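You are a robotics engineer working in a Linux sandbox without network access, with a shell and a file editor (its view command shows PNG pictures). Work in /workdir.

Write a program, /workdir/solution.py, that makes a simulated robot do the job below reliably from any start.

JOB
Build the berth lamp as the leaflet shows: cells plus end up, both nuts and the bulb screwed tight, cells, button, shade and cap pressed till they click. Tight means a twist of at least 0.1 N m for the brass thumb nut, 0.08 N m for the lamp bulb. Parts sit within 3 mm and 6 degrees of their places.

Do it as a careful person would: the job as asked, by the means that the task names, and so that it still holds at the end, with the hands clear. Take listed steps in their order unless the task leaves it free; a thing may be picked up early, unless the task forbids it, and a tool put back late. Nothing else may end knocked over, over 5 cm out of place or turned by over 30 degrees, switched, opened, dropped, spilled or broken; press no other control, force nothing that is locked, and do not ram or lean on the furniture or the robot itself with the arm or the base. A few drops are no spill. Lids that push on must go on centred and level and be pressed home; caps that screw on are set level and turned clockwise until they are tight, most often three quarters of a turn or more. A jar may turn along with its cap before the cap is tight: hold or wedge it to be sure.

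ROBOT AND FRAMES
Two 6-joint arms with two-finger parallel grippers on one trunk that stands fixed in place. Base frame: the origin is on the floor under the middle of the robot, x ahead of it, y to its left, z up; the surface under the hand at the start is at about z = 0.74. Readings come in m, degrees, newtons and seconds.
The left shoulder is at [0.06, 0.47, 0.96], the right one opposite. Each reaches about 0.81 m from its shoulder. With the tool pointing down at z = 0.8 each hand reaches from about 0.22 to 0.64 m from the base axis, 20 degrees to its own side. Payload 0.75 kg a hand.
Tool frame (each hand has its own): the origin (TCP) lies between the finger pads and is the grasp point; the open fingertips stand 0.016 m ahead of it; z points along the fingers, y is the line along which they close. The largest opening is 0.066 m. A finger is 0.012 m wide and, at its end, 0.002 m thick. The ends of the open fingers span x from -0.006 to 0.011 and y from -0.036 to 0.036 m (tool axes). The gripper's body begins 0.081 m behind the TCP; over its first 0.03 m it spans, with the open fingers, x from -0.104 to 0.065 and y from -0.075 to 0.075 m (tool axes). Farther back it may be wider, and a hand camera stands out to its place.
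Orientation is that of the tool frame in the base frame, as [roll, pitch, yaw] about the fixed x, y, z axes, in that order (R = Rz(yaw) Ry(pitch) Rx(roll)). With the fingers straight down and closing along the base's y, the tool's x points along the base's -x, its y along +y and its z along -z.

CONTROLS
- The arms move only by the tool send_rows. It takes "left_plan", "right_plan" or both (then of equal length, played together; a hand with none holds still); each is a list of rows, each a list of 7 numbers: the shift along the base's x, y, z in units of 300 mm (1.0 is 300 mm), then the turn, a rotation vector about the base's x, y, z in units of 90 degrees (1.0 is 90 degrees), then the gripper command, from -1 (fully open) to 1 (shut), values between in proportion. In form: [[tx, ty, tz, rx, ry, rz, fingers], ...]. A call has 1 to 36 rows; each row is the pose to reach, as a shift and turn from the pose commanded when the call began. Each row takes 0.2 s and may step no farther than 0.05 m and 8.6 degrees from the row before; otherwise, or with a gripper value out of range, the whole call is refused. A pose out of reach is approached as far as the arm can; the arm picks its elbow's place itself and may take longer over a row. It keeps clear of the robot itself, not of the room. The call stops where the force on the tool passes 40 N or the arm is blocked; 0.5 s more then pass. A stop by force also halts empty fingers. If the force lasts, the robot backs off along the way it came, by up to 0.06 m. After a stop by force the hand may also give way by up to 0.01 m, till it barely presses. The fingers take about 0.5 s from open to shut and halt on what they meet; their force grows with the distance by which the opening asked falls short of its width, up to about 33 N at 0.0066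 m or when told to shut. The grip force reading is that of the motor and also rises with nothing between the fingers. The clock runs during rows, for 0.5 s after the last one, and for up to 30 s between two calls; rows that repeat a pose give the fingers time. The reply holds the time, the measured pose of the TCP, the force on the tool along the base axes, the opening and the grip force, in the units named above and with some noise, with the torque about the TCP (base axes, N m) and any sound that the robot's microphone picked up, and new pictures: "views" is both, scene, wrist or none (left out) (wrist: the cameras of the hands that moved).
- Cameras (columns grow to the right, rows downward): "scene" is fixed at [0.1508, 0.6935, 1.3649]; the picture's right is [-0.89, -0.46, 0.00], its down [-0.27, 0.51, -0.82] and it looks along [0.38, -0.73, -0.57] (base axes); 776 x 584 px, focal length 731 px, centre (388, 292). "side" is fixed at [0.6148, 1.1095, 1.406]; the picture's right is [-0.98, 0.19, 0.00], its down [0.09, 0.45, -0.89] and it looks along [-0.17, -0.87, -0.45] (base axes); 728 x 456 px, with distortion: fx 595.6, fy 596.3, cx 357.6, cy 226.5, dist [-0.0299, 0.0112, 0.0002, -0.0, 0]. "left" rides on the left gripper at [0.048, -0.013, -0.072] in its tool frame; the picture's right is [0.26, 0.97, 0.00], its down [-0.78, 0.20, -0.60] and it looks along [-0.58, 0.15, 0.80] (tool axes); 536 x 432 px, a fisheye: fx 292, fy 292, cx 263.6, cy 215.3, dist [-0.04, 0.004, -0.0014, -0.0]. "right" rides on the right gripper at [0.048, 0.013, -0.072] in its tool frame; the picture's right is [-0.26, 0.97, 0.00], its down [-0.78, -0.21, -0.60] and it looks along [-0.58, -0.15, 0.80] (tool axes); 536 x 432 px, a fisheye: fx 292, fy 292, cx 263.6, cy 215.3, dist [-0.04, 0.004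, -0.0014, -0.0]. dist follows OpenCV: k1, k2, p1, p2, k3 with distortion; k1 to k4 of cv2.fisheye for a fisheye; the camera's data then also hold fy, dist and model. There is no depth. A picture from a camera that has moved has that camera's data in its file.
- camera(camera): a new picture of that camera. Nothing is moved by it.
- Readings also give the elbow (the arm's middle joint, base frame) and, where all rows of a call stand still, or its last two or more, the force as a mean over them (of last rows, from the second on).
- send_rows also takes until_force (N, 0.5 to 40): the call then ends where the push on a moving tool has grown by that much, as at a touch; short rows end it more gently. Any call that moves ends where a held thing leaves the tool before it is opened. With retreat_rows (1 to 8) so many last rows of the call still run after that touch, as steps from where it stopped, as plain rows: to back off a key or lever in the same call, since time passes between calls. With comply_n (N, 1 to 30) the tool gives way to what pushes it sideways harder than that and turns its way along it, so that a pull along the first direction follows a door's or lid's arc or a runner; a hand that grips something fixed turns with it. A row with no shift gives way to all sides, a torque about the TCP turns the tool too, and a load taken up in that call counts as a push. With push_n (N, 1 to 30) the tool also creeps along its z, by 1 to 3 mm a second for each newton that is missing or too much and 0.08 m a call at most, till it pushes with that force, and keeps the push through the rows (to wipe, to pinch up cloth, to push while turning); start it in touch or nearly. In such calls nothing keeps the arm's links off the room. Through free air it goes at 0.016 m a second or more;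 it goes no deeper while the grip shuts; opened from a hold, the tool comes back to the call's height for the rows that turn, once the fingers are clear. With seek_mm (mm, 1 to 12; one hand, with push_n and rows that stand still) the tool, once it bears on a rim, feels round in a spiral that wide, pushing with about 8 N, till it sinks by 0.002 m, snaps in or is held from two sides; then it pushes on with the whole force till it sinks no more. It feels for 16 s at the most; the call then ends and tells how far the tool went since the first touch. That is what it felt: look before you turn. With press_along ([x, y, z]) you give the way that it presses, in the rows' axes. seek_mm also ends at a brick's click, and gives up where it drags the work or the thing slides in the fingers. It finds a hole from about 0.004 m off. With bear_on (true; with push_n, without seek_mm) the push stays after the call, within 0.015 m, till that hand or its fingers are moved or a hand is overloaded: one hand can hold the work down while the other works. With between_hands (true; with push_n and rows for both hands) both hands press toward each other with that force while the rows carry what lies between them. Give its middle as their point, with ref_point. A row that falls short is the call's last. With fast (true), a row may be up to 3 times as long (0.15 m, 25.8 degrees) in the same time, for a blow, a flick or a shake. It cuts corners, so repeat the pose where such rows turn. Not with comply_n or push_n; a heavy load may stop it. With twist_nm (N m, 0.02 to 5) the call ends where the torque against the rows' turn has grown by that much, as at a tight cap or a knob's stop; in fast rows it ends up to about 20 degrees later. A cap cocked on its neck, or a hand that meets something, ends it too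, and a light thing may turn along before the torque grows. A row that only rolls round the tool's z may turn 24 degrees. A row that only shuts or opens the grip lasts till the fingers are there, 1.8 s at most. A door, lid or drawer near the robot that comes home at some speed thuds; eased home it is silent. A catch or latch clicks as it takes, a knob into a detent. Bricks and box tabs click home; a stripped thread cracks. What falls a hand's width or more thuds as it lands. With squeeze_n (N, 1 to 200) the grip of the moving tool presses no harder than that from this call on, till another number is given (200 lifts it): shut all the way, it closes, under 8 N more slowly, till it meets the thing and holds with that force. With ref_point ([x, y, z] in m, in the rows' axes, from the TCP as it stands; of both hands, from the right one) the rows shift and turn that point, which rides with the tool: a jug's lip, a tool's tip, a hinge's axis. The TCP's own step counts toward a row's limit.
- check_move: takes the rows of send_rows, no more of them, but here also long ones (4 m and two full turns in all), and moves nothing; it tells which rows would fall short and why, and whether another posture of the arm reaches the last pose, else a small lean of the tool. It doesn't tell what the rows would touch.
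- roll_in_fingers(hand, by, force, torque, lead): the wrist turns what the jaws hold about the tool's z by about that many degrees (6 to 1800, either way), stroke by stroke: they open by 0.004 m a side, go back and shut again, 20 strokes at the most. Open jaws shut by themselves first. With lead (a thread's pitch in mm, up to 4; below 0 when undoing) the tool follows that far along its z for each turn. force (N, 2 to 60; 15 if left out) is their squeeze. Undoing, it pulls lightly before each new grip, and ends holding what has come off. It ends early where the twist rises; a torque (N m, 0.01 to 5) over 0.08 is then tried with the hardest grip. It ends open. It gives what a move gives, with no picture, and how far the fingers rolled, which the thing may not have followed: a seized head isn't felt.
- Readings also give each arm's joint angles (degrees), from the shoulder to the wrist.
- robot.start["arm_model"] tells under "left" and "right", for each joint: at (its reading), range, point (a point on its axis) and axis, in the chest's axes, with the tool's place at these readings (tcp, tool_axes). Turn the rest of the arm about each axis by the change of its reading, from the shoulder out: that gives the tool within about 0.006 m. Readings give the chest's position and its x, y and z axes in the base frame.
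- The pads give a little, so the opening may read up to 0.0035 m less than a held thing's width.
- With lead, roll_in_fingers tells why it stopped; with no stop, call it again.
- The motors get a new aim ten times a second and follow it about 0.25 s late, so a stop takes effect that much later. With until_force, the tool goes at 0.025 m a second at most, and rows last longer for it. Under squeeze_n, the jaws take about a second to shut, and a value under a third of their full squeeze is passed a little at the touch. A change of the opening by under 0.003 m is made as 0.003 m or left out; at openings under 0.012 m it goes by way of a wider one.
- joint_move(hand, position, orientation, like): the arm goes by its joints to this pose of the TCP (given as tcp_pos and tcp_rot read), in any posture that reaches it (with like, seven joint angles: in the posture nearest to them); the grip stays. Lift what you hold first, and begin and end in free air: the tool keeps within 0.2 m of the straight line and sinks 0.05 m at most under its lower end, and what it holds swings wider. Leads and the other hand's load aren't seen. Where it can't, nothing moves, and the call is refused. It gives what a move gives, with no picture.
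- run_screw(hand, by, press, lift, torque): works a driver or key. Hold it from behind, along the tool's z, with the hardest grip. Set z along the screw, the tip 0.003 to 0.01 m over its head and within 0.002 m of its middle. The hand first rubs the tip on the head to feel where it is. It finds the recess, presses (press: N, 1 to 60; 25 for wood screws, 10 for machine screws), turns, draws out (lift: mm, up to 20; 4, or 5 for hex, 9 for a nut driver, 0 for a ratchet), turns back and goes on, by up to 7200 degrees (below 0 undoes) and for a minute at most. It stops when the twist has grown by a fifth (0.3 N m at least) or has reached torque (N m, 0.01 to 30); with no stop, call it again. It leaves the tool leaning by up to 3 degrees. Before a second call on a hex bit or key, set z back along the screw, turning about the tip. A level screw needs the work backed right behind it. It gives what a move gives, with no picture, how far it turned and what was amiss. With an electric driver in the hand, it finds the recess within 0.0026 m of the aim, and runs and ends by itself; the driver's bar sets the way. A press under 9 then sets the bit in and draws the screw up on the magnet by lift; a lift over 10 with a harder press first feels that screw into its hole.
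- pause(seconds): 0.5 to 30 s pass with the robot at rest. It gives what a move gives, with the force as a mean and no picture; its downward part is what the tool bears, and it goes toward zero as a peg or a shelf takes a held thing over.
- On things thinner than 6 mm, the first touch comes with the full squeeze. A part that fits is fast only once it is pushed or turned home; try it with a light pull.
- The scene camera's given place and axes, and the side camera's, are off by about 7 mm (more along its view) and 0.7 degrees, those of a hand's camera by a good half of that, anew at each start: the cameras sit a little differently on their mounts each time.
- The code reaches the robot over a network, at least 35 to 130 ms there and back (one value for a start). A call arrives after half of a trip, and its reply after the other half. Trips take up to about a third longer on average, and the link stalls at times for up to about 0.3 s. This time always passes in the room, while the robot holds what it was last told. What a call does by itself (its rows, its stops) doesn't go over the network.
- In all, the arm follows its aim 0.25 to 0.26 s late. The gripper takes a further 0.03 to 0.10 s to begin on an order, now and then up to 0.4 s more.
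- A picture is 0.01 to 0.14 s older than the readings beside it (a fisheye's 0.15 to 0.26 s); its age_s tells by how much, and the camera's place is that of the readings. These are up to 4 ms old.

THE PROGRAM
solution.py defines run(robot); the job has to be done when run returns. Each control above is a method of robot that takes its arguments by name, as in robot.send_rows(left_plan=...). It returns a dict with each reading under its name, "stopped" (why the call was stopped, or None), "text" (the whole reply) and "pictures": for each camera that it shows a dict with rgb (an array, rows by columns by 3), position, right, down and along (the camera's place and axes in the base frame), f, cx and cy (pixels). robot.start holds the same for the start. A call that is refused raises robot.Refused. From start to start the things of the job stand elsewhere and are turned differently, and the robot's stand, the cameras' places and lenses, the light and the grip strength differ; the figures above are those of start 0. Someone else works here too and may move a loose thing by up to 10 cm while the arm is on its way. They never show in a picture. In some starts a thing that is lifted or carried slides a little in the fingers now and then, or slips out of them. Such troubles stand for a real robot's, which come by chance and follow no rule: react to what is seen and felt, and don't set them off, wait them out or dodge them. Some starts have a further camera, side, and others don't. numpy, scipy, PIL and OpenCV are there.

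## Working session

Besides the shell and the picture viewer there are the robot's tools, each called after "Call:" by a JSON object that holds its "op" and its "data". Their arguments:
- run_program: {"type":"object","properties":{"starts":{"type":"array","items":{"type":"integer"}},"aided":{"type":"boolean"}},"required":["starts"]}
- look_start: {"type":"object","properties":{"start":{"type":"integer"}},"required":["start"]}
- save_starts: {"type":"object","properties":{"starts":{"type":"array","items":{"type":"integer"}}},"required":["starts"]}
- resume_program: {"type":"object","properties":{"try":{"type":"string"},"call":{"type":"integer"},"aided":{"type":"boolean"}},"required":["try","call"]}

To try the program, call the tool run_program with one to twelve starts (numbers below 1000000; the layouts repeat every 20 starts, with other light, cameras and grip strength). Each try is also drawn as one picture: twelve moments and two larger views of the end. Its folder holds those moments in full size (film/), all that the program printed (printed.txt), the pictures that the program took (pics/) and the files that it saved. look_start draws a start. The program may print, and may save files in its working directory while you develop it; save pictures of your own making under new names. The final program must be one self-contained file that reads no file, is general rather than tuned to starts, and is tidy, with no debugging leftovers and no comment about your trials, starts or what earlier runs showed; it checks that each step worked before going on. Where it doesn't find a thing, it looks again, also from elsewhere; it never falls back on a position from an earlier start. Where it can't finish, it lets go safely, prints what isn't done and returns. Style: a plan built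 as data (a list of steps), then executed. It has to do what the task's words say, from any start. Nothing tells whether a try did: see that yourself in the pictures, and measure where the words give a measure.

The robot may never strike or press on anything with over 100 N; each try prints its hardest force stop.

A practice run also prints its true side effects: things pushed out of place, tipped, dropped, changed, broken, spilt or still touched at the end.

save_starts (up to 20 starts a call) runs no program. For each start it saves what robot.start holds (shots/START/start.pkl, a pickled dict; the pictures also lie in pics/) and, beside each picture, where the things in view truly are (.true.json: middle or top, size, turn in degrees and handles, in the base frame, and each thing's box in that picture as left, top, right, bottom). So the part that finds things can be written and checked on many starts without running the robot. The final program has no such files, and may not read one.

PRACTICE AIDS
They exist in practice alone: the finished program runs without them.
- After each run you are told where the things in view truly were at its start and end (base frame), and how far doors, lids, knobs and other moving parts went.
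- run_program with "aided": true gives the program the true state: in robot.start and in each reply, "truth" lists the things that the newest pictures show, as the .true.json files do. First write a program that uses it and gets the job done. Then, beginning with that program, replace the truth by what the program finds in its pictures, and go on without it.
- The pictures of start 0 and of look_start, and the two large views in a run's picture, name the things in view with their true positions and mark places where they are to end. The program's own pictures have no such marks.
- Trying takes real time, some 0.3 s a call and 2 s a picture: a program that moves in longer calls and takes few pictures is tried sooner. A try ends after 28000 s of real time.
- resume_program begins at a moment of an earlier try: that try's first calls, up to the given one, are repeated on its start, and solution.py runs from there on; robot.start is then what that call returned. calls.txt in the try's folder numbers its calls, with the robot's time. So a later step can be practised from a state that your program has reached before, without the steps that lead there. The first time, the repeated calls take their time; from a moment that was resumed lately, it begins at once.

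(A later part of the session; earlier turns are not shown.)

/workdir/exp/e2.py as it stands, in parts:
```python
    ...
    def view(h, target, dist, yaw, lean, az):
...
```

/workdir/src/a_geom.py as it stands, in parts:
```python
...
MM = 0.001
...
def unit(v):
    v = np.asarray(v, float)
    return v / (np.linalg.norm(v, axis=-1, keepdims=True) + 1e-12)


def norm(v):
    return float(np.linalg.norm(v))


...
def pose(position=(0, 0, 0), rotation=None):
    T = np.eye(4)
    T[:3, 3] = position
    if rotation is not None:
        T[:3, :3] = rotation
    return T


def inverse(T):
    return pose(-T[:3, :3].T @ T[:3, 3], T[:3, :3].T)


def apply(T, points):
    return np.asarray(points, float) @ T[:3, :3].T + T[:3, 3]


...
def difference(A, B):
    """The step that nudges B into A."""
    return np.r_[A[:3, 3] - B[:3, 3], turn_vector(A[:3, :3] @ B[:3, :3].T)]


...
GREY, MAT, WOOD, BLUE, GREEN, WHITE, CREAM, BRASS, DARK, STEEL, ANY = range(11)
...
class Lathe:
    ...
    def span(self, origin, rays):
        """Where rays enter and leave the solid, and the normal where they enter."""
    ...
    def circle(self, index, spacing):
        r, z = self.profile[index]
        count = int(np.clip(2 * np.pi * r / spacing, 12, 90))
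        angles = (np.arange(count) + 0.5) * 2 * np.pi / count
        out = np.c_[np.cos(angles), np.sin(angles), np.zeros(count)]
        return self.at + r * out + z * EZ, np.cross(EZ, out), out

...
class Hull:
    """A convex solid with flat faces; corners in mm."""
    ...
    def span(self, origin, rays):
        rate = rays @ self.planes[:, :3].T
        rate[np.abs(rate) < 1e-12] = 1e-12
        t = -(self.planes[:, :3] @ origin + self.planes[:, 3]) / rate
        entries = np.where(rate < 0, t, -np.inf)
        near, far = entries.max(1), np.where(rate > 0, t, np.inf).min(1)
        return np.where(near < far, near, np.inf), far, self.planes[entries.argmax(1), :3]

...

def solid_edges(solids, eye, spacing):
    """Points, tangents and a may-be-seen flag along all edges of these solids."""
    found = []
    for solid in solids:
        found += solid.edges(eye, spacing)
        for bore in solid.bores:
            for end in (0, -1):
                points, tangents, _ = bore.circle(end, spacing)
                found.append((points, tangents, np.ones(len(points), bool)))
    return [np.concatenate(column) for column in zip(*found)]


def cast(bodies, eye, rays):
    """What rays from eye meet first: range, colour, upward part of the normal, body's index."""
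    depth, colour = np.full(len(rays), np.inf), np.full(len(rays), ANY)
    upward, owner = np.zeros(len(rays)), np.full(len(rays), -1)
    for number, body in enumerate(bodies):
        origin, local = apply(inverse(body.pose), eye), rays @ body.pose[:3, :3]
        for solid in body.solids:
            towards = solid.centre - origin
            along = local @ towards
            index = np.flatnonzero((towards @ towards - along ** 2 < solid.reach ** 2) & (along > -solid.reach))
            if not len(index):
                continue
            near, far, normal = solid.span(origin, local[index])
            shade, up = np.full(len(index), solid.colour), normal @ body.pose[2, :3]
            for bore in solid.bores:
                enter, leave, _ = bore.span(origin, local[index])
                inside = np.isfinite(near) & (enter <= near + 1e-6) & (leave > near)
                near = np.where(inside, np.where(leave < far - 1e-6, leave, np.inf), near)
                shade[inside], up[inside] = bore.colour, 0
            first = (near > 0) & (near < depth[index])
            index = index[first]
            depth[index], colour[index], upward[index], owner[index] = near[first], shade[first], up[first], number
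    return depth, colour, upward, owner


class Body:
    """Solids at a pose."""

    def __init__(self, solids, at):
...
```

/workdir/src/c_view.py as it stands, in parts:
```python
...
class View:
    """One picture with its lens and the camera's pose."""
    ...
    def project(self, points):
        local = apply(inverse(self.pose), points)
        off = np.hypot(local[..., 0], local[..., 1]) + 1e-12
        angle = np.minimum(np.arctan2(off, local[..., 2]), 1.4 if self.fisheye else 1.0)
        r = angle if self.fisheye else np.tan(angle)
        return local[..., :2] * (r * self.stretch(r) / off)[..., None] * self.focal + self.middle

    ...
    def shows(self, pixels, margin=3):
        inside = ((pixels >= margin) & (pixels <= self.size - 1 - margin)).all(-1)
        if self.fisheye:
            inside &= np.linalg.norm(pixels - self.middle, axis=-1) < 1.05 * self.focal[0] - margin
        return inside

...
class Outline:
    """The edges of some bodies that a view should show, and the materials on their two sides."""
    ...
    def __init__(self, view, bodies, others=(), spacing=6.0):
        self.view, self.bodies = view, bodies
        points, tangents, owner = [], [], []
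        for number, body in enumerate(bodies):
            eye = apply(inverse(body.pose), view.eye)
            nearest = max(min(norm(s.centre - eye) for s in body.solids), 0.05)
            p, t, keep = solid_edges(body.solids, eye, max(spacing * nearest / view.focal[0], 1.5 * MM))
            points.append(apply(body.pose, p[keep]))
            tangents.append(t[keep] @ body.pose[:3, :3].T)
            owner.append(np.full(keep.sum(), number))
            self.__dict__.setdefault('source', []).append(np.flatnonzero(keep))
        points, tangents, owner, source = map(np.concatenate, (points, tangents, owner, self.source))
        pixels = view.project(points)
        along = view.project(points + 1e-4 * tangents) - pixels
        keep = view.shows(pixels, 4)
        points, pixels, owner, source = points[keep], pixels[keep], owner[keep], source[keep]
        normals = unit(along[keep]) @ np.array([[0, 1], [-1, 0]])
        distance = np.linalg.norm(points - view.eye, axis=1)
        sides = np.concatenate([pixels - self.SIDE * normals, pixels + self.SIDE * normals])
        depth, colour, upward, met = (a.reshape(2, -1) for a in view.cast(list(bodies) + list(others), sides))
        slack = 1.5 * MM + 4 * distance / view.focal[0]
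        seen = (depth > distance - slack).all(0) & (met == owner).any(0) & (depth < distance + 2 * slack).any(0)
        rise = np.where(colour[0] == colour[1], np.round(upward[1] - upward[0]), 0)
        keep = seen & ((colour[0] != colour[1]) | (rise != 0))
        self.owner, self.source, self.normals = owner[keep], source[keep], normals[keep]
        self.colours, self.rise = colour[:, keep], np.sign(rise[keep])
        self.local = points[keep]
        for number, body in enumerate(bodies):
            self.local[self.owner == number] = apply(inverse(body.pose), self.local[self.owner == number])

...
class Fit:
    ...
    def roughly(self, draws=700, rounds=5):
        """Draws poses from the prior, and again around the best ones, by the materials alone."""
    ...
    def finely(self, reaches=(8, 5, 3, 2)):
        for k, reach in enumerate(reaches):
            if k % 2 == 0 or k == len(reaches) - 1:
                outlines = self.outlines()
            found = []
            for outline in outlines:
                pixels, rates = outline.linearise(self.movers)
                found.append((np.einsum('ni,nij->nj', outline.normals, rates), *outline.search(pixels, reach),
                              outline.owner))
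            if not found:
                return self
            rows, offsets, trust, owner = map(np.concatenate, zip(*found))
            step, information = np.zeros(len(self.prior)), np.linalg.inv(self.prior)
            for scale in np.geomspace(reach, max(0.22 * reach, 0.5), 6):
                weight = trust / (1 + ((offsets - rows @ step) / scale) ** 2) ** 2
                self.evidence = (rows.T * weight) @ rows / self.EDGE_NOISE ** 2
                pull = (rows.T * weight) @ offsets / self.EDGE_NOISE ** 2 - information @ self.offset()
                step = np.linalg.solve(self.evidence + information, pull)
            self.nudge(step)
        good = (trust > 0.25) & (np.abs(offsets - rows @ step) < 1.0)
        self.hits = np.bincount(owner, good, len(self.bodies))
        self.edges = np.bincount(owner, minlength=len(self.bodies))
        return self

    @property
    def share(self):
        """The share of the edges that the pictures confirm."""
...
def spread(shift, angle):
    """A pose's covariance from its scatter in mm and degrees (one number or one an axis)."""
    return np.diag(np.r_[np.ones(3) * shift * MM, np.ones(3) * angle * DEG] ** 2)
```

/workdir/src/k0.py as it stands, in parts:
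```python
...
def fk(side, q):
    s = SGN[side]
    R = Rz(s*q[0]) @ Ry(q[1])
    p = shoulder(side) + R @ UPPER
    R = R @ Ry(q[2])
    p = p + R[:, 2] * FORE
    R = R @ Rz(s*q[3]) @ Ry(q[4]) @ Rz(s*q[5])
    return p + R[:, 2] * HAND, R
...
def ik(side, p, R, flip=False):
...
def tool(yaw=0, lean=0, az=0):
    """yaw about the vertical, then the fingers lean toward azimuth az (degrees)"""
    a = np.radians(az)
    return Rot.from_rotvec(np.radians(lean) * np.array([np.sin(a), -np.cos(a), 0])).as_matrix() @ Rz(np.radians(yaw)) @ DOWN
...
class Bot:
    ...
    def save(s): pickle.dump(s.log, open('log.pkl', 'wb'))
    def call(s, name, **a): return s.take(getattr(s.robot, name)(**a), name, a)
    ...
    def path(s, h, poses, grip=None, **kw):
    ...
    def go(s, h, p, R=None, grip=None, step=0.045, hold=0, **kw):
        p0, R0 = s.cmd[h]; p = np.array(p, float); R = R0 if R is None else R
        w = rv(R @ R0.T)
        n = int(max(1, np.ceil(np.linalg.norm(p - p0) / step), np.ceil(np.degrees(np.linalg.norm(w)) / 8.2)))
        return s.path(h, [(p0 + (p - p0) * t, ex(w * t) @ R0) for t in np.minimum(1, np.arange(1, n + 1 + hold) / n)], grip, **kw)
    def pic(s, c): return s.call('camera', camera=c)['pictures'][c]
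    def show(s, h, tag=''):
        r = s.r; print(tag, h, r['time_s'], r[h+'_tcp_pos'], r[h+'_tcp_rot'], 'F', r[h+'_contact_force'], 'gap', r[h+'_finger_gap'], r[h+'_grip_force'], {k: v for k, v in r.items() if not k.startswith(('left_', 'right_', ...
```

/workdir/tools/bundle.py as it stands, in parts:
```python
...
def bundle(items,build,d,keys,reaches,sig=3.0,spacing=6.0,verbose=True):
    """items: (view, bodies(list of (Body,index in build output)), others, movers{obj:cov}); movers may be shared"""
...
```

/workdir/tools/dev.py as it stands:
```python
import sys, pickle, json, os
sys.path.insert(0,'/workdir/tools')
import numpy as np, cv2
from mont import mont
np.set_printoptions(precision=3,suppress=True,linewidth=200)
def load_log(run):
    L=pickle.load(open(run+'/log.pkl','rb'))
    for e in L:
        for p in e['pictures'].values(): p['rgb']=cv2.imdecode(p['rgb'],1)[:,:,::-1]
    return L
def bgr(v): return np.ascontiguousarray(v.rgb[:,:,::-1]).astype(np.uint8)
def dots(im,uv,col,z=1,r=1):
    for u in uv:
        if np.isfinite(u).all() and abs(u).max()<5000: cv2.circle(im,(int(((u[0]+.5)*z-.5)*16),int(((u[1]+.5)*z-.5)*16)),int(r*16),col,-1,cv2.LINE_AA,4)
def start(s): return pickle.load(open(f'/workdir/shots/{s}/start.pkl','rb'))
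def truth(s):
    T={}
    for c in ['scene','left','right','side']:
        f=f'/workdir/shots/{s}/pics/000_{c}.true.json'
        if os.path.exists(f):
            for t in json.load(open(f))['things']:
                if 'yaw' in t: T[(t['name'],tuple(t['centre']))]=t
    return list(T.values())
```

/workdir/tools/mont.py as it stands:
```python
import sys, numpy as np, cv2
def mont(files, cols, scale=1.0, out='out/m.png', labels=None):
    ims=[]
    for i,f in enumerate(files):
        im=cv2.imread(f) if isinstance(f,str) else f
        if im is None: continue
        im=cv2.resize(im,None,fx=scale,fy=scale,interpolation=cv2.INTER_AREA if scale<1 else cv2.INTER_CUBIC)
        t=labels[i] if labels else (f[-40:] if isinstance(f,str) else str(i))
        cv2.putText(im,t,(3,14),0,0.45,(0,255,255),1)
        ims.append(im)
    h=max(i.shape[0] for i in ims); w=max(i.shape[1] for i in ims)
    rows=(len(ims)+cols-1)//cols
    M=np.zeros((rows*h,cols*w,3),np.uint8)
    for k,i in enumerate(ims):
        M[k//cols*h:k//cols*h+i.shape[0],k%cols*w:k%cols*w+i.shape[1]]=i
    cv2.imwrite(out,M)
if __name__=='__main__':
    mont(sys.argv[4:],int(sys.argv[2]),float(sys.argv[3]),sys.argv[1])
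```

View /workdir/out/m.png

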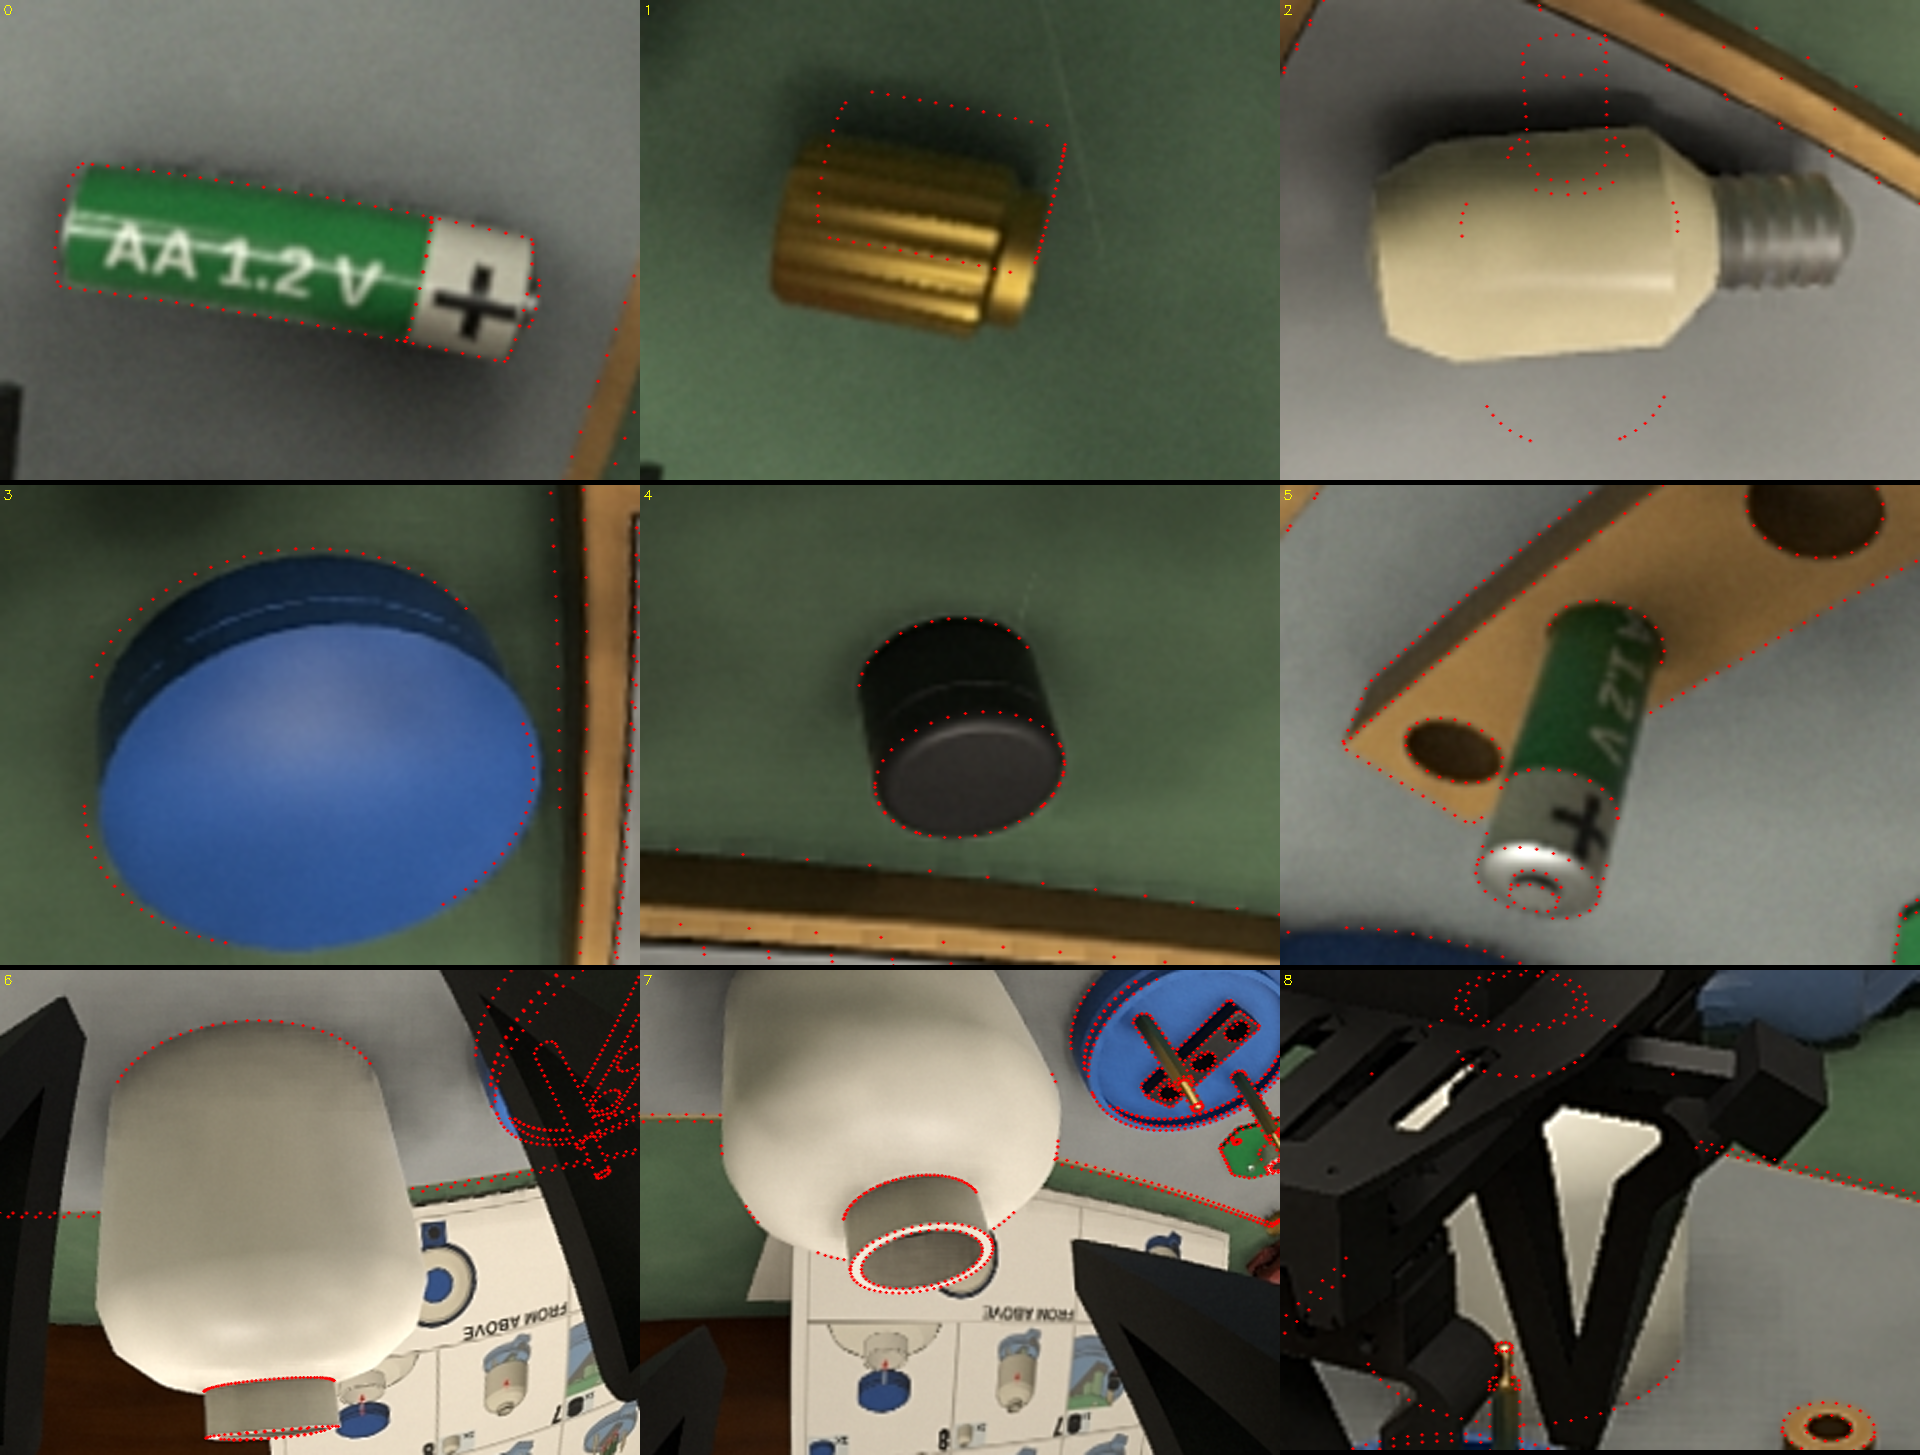

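```bash
cd /workdir; python3 - <<'E'
s=open('src/a_geom.py').read()
a=s.index('def solid_edges'); 
s=s[:a]+'''def solid_edges(solids, eye, spacing):
    """Points, tangents, a may-be-seen flag and the solid's id along all edges of these solids."""
    found = []
    for solid in solids:
        edges = solid.edges(eye, spacing)
        for bore in solid.bores:
            edges += [(*bore.circle(end, spacing)[:2], True) for end in (0, -1)]
        found += [(p, t, np.broadcast_to(keep, len(p)), np.full(len(p), id(solid))) for p, t, keep in edges]
    return [np.concatenate(column) for column in zip(*found)]


def cast(bodies, eye, rays):
    """What rays from eye meet first: range, colour, upward part of the normal, body's index, solid's id."""
    depth, colour, upward = np.full(len(rays), np.inf), np.full(len(rays), ANY), np.zeros(len(rays))
    owner, which = np.full(len(rays), -1), np.zeros(len(rays), np.int64)
    for number, body in enumerate(bodies):
        origin, local = apply(inverse(body.pose), eye), rays @ body.pose[:3, :3]
        for solid in body.solids:
            towards = solid.centre - origin
            along = local @ towards
            index = np.flatnonzero((towards @ towards - along ** 2 < solid.reach ** 2) & (along > -solid.reach))
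            if not len(index):
                continue
            near, far, normal = solid.span(origin, local[index])
            shade, up = np.full(len(index), solid.colour), normal @ body.pose[2, :3]
            for bore in solid.bores:
                enter, leave, _ = bore.span(origin, local[index])
                inside = np.isfinite(near) & (enter <= near + 1e-6) & (leave > near)
                near = np.where(inside, np.where(leave < far - 1e-6, leave, np.inf), near)
                shade[inside], up[inside] = bore.colour, 0
            first = (near > 0) & (near < depth[index])
            index = index[first]
            depth[index], colour[index], upward[index] = near[first], shade[first], up[first]
            owner[index], which[index] = number, id(solid)
    return depth, colour, upward, owner, which


class Body:
    """Solids at a pose."""

    def __init__(self, solids, at):
        self.solids, self.pose = solids, at
'''
open('src/a_geom.py','w').write(s)
s=open('src/c_view.py').read()
a=s.index("        points, tangents, owner = [], [], []"); b=s.index("        self.owner, self.source, self.normals")
s=s[:a]+'''        found = []
        for number, body in enumerate(bodies):
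            eye = apply(inverse(body.pose), view.eye)
            nearest = max(min(norm(s.centre - eye) for s in body.solids), 0.05)
            p, t, keep, solid = solid_edges(body.solids, eye, max(spacing * nearest / view.focal[0], 1.2 * MM))
            found.append((apply(body.pose, p[keep]), t[keep] @ body.pose[:3, :3].T, np.full(keep.sum(), number),
                          solid[keep], np.flatnonzero(keep)))
        points, tangents, owner, solid, source = (np.concatenate(column) for column in zip(*found))
        pixels = view.project(points)
        along = view.project(points + 1e-4 * tangents) - pixels
        keep = view.shows(pixels, 4)
        points, pixels, owner, solid, source = points[keep], pixels[keep], owner[keep], solid[keep], source[keep]
        normals = unit(along[keep]) @ np.array([[0, 1], [-1, 0]])
        distance = np.linalg.norm(points - view.eye, axis=1)
        sides = np.concatenate([pixels - self.SIDE * normals, pixels + self.SIDE * normals])
        depth, colour, upward, met, which = (a.reshape(2, -1) for a in view.cast([*bodies, *others], sides))
        behind = depth > distance - 1.5 * MM - 4 * distance / view.focal[0]
        own = (which == solid) & (met == owner)
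        seen = own.any(0) & (own | behind).all(0) & behind.any(0)
        rise = np.where(colour[0] == colour[1], np.round(upward[1] - upward[0]), 0)
        keep = seen & ((colour[0] != colour[1]) | (rise != 0))
'''+s[b:]
open('src/c_view.py','w').write(s)
import cv2,numpy as np,sys
sys.path.insert(0,'tools')
from mont import mont
ims=[]
for f in ['runs/004_start1/pics/038_left.png','runs/003_start1/pics/010_left.png']:
    im=cv2.imread(f)[100:]; im=(255*(im/255.)**0.5).astype(np.uint8); im=cv2.resize(im,None,fx=2.4,fy=2.4,interpolation=cv2.INTER_CUBIC)
    for x in range(0,536,50): cv2.line(im,(int((x+.5)*2.4),0),(int((x+.5)*2.4),im.shape[0]),(0,255,255),1); cv2.putText(im,str(x),(int(x*2.4)+3,30),0,.5,(0,0,255))
    for y in range(100,432,50): cv2.line(im,(0,int((y-99.5)*2.4)),(im.shape[1],int((y-99.5)*2.4)),(0,255,255),1); cv2.putText(im,str(y),(3,int((y-100)*2.4)+14),0,.5,(0,0,255))
    ims.append(im)
mont(ims,1,1,'out/m.png')
E
```

```text
(no output)
```

View /workdir/out/m.png

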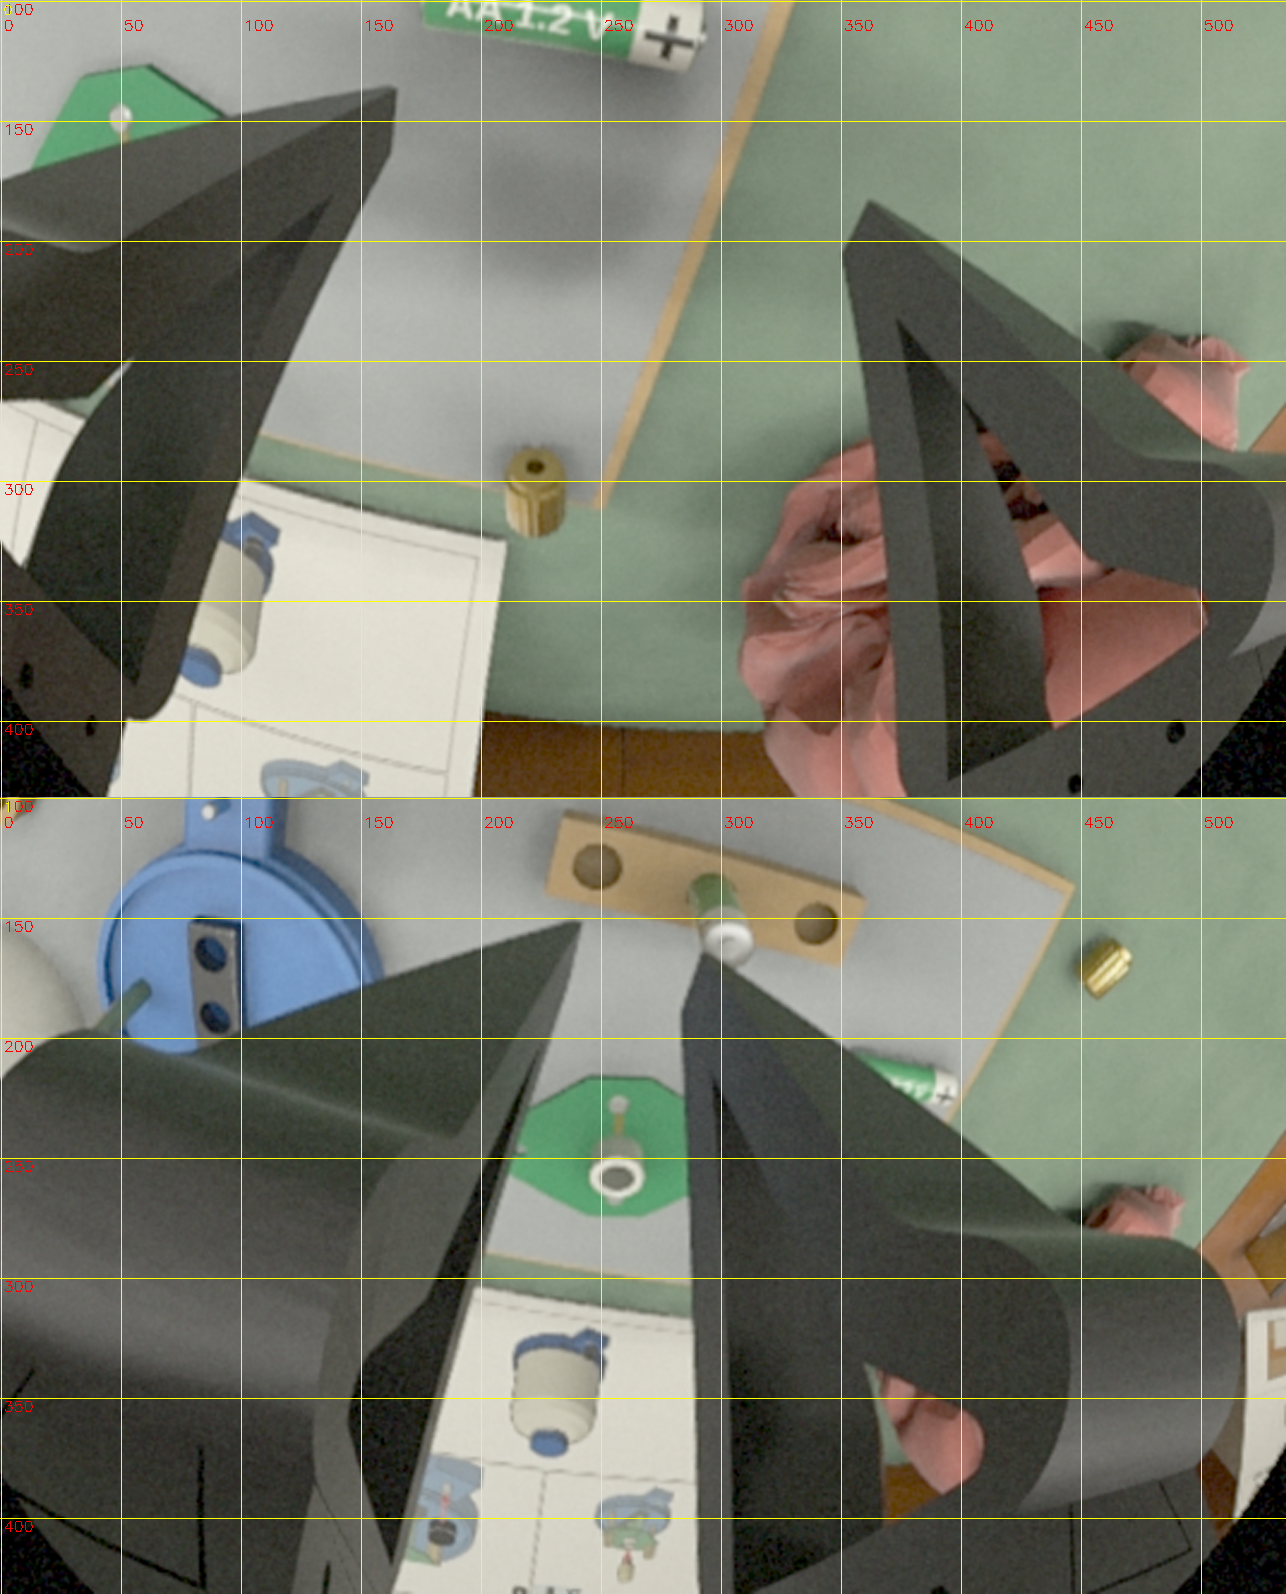

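```bash
cd /workdir; cat > tools/an5.py <<'E'
import sys,time; sys.path.insert(0,'/workdir/tools')
from dev import *
for f in ('src/a_geom','src/b_models0','src/c_view','tools/bundle'): exec(open(f'/workdir/{f}.py').read())
def finger(d,s):
    return [Hull([(x,s*y,z) for x,y,z in [(d['xa'],d['y0'],d['zt']),(d['xb'],d['y0'],d['zt']),(d['xa'],d['t'],d['zt']),(d['xb'],d['t'],d['zt']),(d['xf'],d['y1'],-24),(d['xn'],d['y1'],-24),(d['xf'],d['yn']*.9,-24),(d['xn'],d['yn'],-24)]],DARK)]
def back(s):
    return [Hull([(x,s*y,z) for x,y,z in [(-8,0,-23),(22,0,-23),(-8,17,-23),(22,20,-23),(36,0,-38),(36,28,-38),(38,0,-75),(38,30,-75),(-14,0,-75),(-14,30,-75)]],ANY)]
build=lambda d:(finger(d,1),finger(d,-1))
d=dict(xa=-6,xb=6,zt=16,t=2,y0=0,y1=0,xf=-7,xn=19,yn=18)
def mount(side):
    s=1 if side=='left' else -1
    al=unit([-0.5765,0.1528*s,0.8027]); r=unit([0.2562*s,0.9666,0]); dn=np.cross(al,r)
    return pose([0.0482,-0.0128*s,-0.072],np.array([r,dn,al]).T)
class Cam: pass
items=[]; names=[]
def add(p,side,gap,T=None):
    v=View(p); v.pose=mount(side) if T is None else T
    bs=[(Body(build(d)[0],pose([0,gap/2,0])),0),(Body(build(d)[1],pose([0,-gap/2,0])),1)]
    oth=[Body(back(1),bs[0][0].pose),Body(back(-1),bs[1][0].pose)]
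    return v,bs,oth
for s in range(0,20):
    st=start(s)
    for side in ('left','right'):
        v,bs,oth=add(st['pictures'][side],side,0.066)
        f=Fit([v],[b for b,_ in bs],{v:spread(2.5,.4)},oth).roughly().finely()
        items.append((v,bs,oth,{v:spread(2.5,.4)})); names.append((s,side))
for n,gap in ((7,.05),(9,.0329),(10,.016)):
    p=json.load(open(f'runs/003_start1/pics/{n:03d}_left.json')); p['rgb']=cv2.imread(f'runs/003_start1/pics/{n:03d}_left.png')[:,:,::-1]
    v,bs,oth=add(p,'left',gap,items[2][0].pose.copy()); items.append((v,bs,oth,{v:spread(2.5,.4)})); names.append((gap,'left'))
bundle(items,build,d,[k for k in d if k not in ('y0',)],(8,8,6,6,5,4,3,3,2,2))
D=[]
for n,it in zip(names,items):
    x=difference(it[0].pose,mount(n[1])); D.append(x)
    if n[0] in (0,1,2,3) or n[0]<1: print(n,x[:3]/MM,x[3:]/DEG)
D=np.array(D); print('mean',D[:40:2].mean(0)/np.r_[[MM]*3,[DEG]*3],D[1:40:2].mean(0)/np.r_[[MM]*3,[DEG]*3],'sd',D[:40].std(0)/np.r_[[MM]*3,[DEG]*3])
ims=[]
for k in (2,3,41,42):
    v,bs,oth,_=items[k]; o=Outline(v,[b for b,_ in bs],oth); im=cv2.resize((255*(bgr(v)/255)**.6).astype(np.uint8),None,fx=1.7,fy=1.7,interpolation=cv2.INTER_CUBIC); dots(im,v.project(o.points()),(0,0,255),1.7,1.2)
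    o=Outline(v,oth,[b for b,_ in bs]); 
    g=np.mgrid[0:536:6,0:432:6].reshape(2,-1).T; m=v.cast(oth,g)[3]>=0; dots(im,g[m],(0,255,0),1.7,1); ims.append(im[150:])
mont(ims,2,1,'out/m.png')
E
time python3 tools/an5.py
```

```text
8 n 5200 trusted 0.88 mad 0.486
8 n 4055 trusted 0.94 mad 0.143
6 n 3815 trusted 0.95 mad 0.134
6 n 3900 trusted 0.94 mad 0.13
5 n 3915 trusted 0.94 mad 0.129
4 n 3951 trusted 0.94 mad 0.125
3 n 3948 trusted 0.93 mad 0.122
3 n 3954 trusted 0.94 mad 0.124
2 n 3947 trusted 0.93 mad 0.125
2 n 3954 trusted 0.93 mad 0.123
xa=-1.81(0.39) xb=7.99(0.35) zt=18.11(0.35) t=-0.99(0.16) y1=2.98(0.18) xf=-16.65(0.44) xn=16.26(0.43) yn=18.85(0.88)
(0, 'left') [-0.528  0.957  4.978] [-0.208  0.149  0.128]
(0, 'right') [2.075 4.463 1.551] [-0.153  0.022 -0.155]
(1, 'left') [-4.008  2.121 10.002] [0.136 0.01  0.037]
(1, 'right') [-1.483 -2.405  6.333] [ 0.092  0.003 -0.055]
(2, 'left') [ 0.828 -3.951 -3.035] [-0.208  0.017  0.145]
(2, 'right') [-5.328 -2.275  3.647] [-0.013 -0.196  0.019]
(3, 'left') [-0.245 -4.152 -2.377] [ 0.087 -0.052  0.013]
(3, 'right') [-3.727 -2.274  1.62 ] [ 0.164 -0.152 -0.051]
(0.05, 'left') [-4.489  2.163 10.868] [ 0.123  0.049 -0.028]
(0.0329, 'left') [-5.575  2.306 13.075] [ 0.06   0.107 -0.115]
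(0.016, 'left') [-3.374  0.922  8.625] [0.002 0.02  0.023]
mean [-2.079  0.258  3.523 -0.013  0.013 -0.072] [-2.909 -0.458  4.129 -0.033 -0.063  0.02 ] sd [2.48  2.267 3.595 0.129 0.125 0.162]
real	0m10.298s
user	0m15.507s
sys	0m0.754s
```

View /workdir/out/m.png

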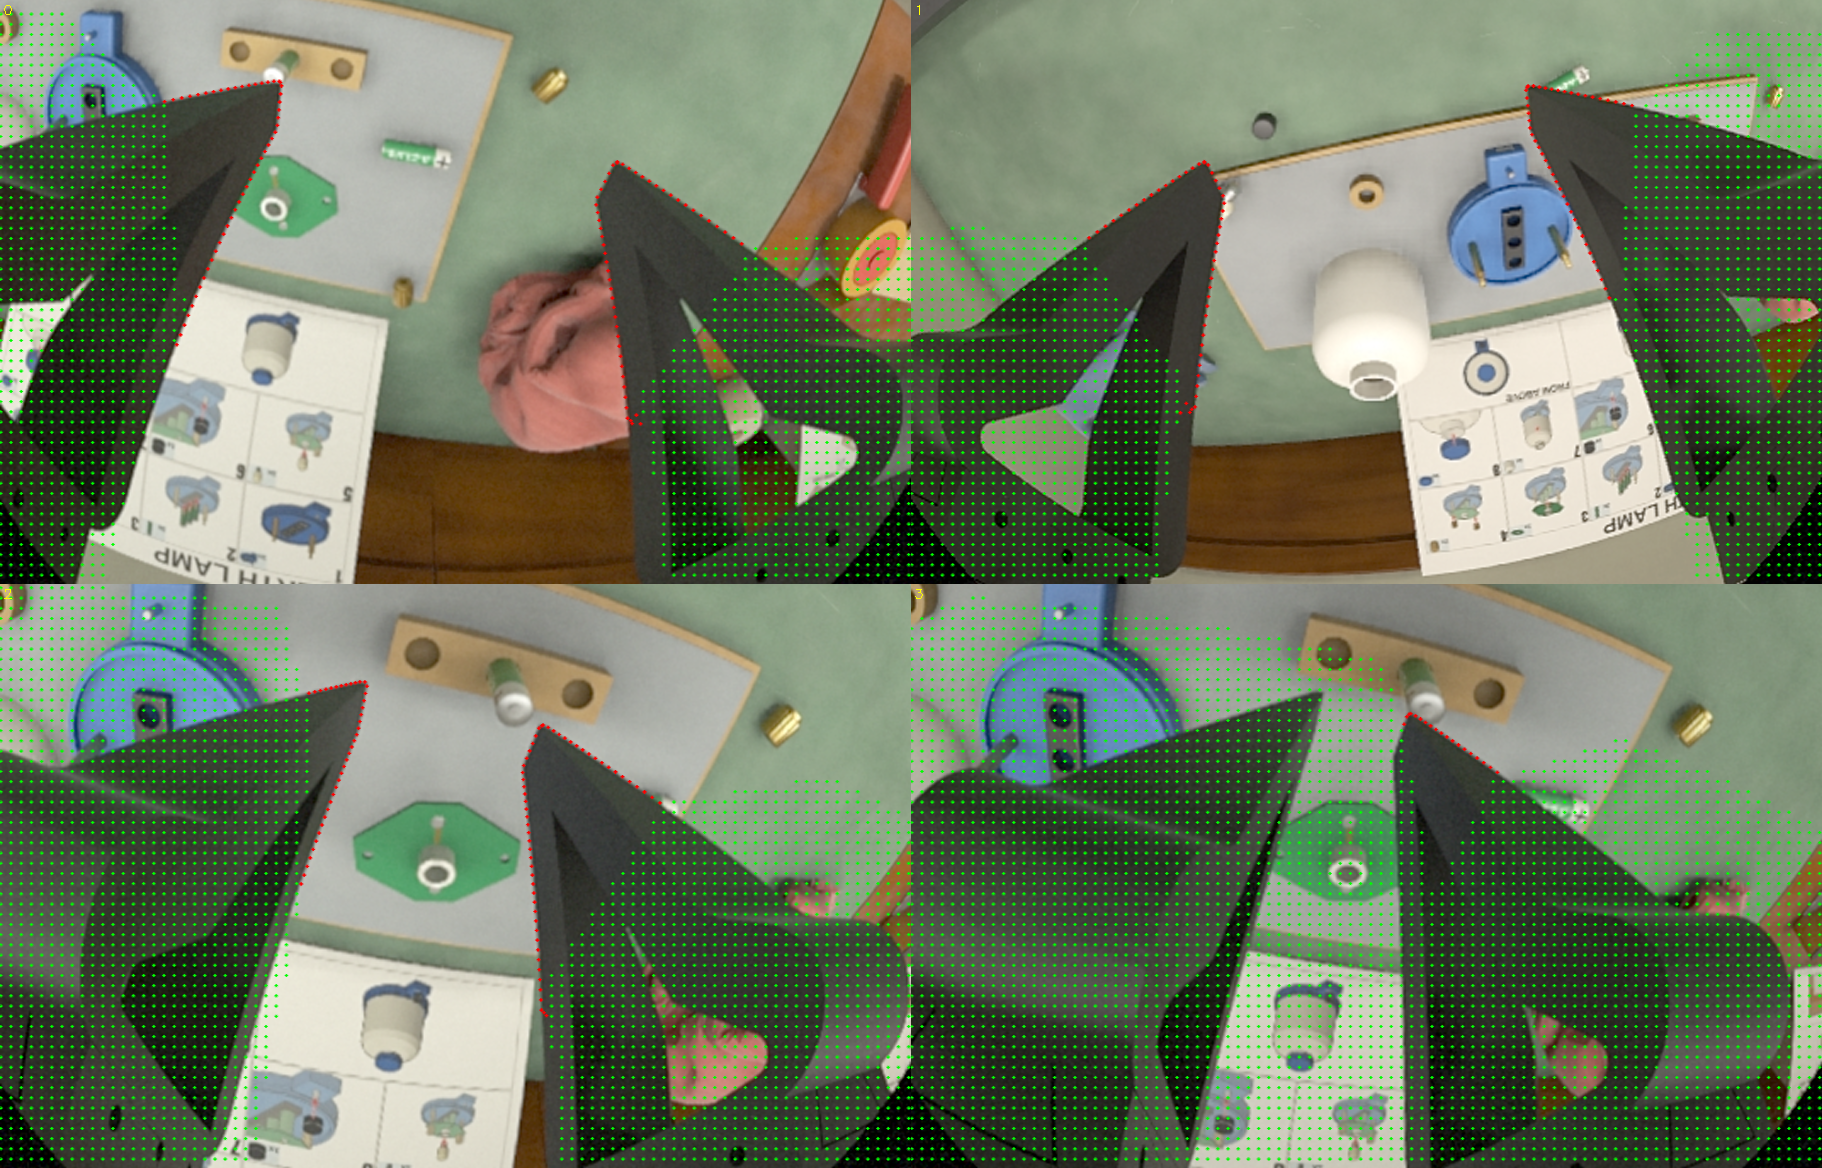

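```bash
cd /workdir; cat > exp/e3.py <<'E'

def run(robot):
    b = Bot(robot)
    try:
        body(b)
    finally:
        b.save()

def body(b):
    T = {t['name']: t for t in b.r['truth']}
    fx, fy = T['lamp foot']['centre'][:2]; fx += 0.015
    b.go('right', [0.36, -0.25, 0.90], tool(0), hold=2)
    b.go('left', [0.42, 0.20, 0.90], tool(0), hold=2)
    for h in ('left', 'right'):
        for g in (-1, -0.5, 0, 0.4, 0.75, -1):
            b.go(h, b.cmd[h][0], grip=g, hold=3); b.pic(h)
    b.log[-1]['mark'] = 'id'
    h = 'left'
    for p, R in (([0.47, 0.08, 0.89], tool(-20)), ([0.40, 0.22, 0.88], tool(0, 30, 0))):
        b.go(h, p, R, hold=2)
        q0 = ik(h, *b.cmd[h])
        amp = np.radians([1.5, 2.6, 2.6, 3, 2.5, 3])
        for j in range(6):
            for k, a in enumerate((1.0, 0.8, 0.6, 0.4, 0.2, 0, -0.2, -0.4, -0.6, -1.0, -0.8, -0.6, -0.4, -0.2, 0, 0.2, 0.4, 0.6, 1.0, 0)):
                q = q0.copy(); q[j] += a * amp[j]
                b.path(h, [fk(h, q)]); b.log[-1]['id'] = (j, a)
                if k in (0, 9, 18): b.call('pause', seconds=1.0); b.log[-1]['id'] = (j, a); b.pic(h)
    # the right camera looks at the left gripper
    b.go('left', [0.36, 0.03, 0.84], tool(0), grip=-0.3, hold=2)
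    b.go('right', [0.34, -0.10, 0.86], tool(90, 45, 90), hold=2); b.pic('right')
    b.go('left', [0.36, 0.03, 0.84], tool(-90), hold=2); b.pic('right'); b.pic('scene'); b.pic('side')
    b.go('right', [0.30, -0.25, 0.95], tool(0), hold=2)
    b.go('left', [0.42, 0.1, 0.92], tool(0, 25, -42), hold=2)
    r = b.call('joint_move', hand='left', position=[0.43, 0.1, 0.92], orientation=[180, 0, 180]); b.show('left', 'jm')
    b.cmd['left'] = (np.array([0.43, 0.1, 0.92]), tool(0))
    b.call('pause', seconds=3.0); b.show('left', 'pause')
    b.go('left', [0.43, 0.1, 0.92]); b.show('left', 'same')
E
cat src/k0.py exp/e3.py > solution.py
```

```text
(no output)
```

Call:
{"op": "run_program", "data": {"starts": [0,9], "aided": true}}

```text
start 0: the program ran to its end; ended at 295 s after 352 calls; force stops 0; side effects: none; picture: runs/005_start0/film.png
truly, at the start (base frame, m): contact plate middle [0.593, 0.14, 0.76], turned -78.0 degrees; green cell middle [0.498, 0.324, 0.747], turned -95.0 degrees; green cell middle [0.473, 0.14, 0.78], turned -90.0 degrees; green cell middle [0.375, 0.057, 0.747], turned 47.0 degrees; brass thumb nut middle [0.436, 0.301, 0.749], turned 21.0 degrees; brass thumb nut middle [0.56, 0.246, 0.761], turned -124.0 degrees; lamp bulb middle [0.416, -0.329, 0.752], turned 140.0 degrees; dimmer button middle [0.415, -0.153, 0.748], turned 69.0 degrees; lamp shade middle [0.598, -0.17, 0.815], turned -90.0 degrees; shade cap middle [0.44, -0.256, 0.762], turned 103.0 degrees; lamp foot middle [0.533, -0.02, 0.789], turned -90.0 degrees; lamp parts board middle [0.553, -0.02, 0.753], turned -90.0 degrees
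truly, at the end (base frame, m): contact plate middle [0.593, 0.14, 0.76], turned -78.0 degrees; green cell middle [0.498, 0.324, 0.747], turned -95.0 degrees; green cell middle [0.473, 0.14, 0.78], turned -90.0 degrees; green cell middle [0.375, 0.057, 0.747], turned 47.0 degrees; brass thumb nut middle [0.436, 0.301, 0.749], turned 21.0 degrees; brass thumb nut middle [0.56, 0.246, 0.761], turned -124.0 degrees; lamp bulb middle [0.416, -0.329, 0.752], turned 140.0 degrees; dimmer button middle [0.415, -0.153, 0.748], turned 69.0 degrees; lamp shade middle [0.598, -0.17, 0.815], turned -90.0 degrees; shade cap middle [0.44, -0.256, 0.762], turned 103.0 degrees; lamp foot middle [0.533, -0.02, 0.789], turned -90.0 degrees; lamp parts board middle [0.553, -0.02, 0.753], turned -90.0 degrees; lamp leaflet middle [0.818, 0.002, 0.873], turned -91.0 degrees; red t-shirt middle [0.676, 0.437, 0.784], its own corners (two of the hem, then the upper outer ends) [[0.77, 0.446, 0.743], [0.666, 0.418, 0.742], [0.757, 0.566, 0.752], [0.745, 0.378, 0.741]], the middle of its top edge [0.566, 0.47, 0.745], 12% lying open
jm left 290.9 [0.4273, 0.1012, 0.9129] [179.5, -0.3, -180.0] F [-9.8, 7.9, -1.6] gap 0.0425 0.1 {}
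pause left 294.5 [0.4282, 0.101, 0.9123] [179.3, -0.5, -180.0] F [-7.3, 6.2, -0.7] gap 0.0425 0.0 {}
same left 295.2 [0.4283, 0.101, 0.9123] [179.3, -0.5, -180.0] F [-6.8, 6.3, -1.1] gap 0.0425 0.1 {}

start 9: the program ran to its end; ended at 292 s after 352 calls; force stops 0; side effects: none; picture: runs/005_start9/film.png
truly, at the start (base frame, m): contact plate middle [0.593, 0.19, 0.76], turned -78.0 degrees; green cell middle [0.494, 0.28, 0.759], turned -89.0 degrees; green cell middle [0.473, 0.19, 0.78], turned -90.0 degrees; green cell middle [0.448, 0.126, 0.759], turned 79.0 degrees; brass thumb nut middle [0.504, 0.237, 0.761], turned -88.0 degrees; brass thumb nut middle [0.623, 0.317, 0.761], turned -103.0 degrees; lamp bulb middle [0.466, -0.313, 0.752], turned 100.0 degrees; dimmer button middle [0.379, -0.136, 0.748], turned 141.0 degrees; lamp shade middle [0.598, -0.12, 0.815], turned -90.0 degrees; shade cap middle [0.387, -0.221, 0.75], turned 175.0 degrees; lamp foot middle [0.533, 0.03, 0.789], turned -90.0 degrees; lamp parts board middle [0.553, 0.03, 0.753], turned -90.0 degrees
truly, at the end (base frame, m): contact plate middle [0.593, 0.19, 0.76], turned -78.0 degrees; green cell middle [0.494, 0.28, 0.759], turned -89.0 degrees; green cell middle [0.473, 0.19, 0.78], turned -90.0 degrees; green cell middle [0.448, 0.126, 0.759], turned 79.0 degrees; brass thumb nut middle [0.504, 0.237, 0.761], turned -88.0 degrees; brass thumb nut middle [0.623, 0.317, 0.761], turned -103.0 degrees; lamp bulb middle [0.466, -0.313, 0.752], turned 100.0 degrees; dimmer button middle [0.379, -0.136, 0.748], turned 141.0 degrees; lamp shade middle [0.598, -0.12, 0.815], turned -90.0 degrees; shade cap middle [0.387, -0.221, 0.75], turned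 175.0 degrees; lamp foot middle [0.533, 0.03, 0.789], turned -90.0 degrees; lamp parts board middle [0.553, 0.03, 0.753], turned -90.0 degrees; lamp leaflet middle [0.811, -0.002, 0.873], turned -87.0 degrees
jm left 287.8 [0.4267, 0.1017, 0.9138] [179.5, -0.5, 179.9] F [-8.8, 10.1, -1.3] gap 0.0428 0.1 {}
pause left 291.4 [0.4272, 0.1015, 0.9139] [179.4, -0.5, 179.9] F [-7.9, 8.0, -1.1] gap 0.0428 0.0 {}
same left 292.1 [0.4273, 0.1012, 0.9137] [179.4, -0.5, 179.9] F [-8.1, 6.4, -0.9] gap 0.0428 0.0 {}
```

```bash
cd /workdir; ls runs; python3 - <<'E'
import pickle,glob
for r in sorted(glob.glob('runs/00[56]*')):
    L=pickle.load(open(r+'/log.pkl','rb')); print(r,L[0]['wall']%10000,L[-1]['wall']%10000,len(L),sum(len(e['pictures']) for e in L))
E
```

```text
002_start11
003_start1
004_start1
005_start0
005_start9
runs/005_start0 8000.357298374176 8275.30516242981 353 56
runs/005_start9 8000.035910844803 8270.692590475082 353 56
```

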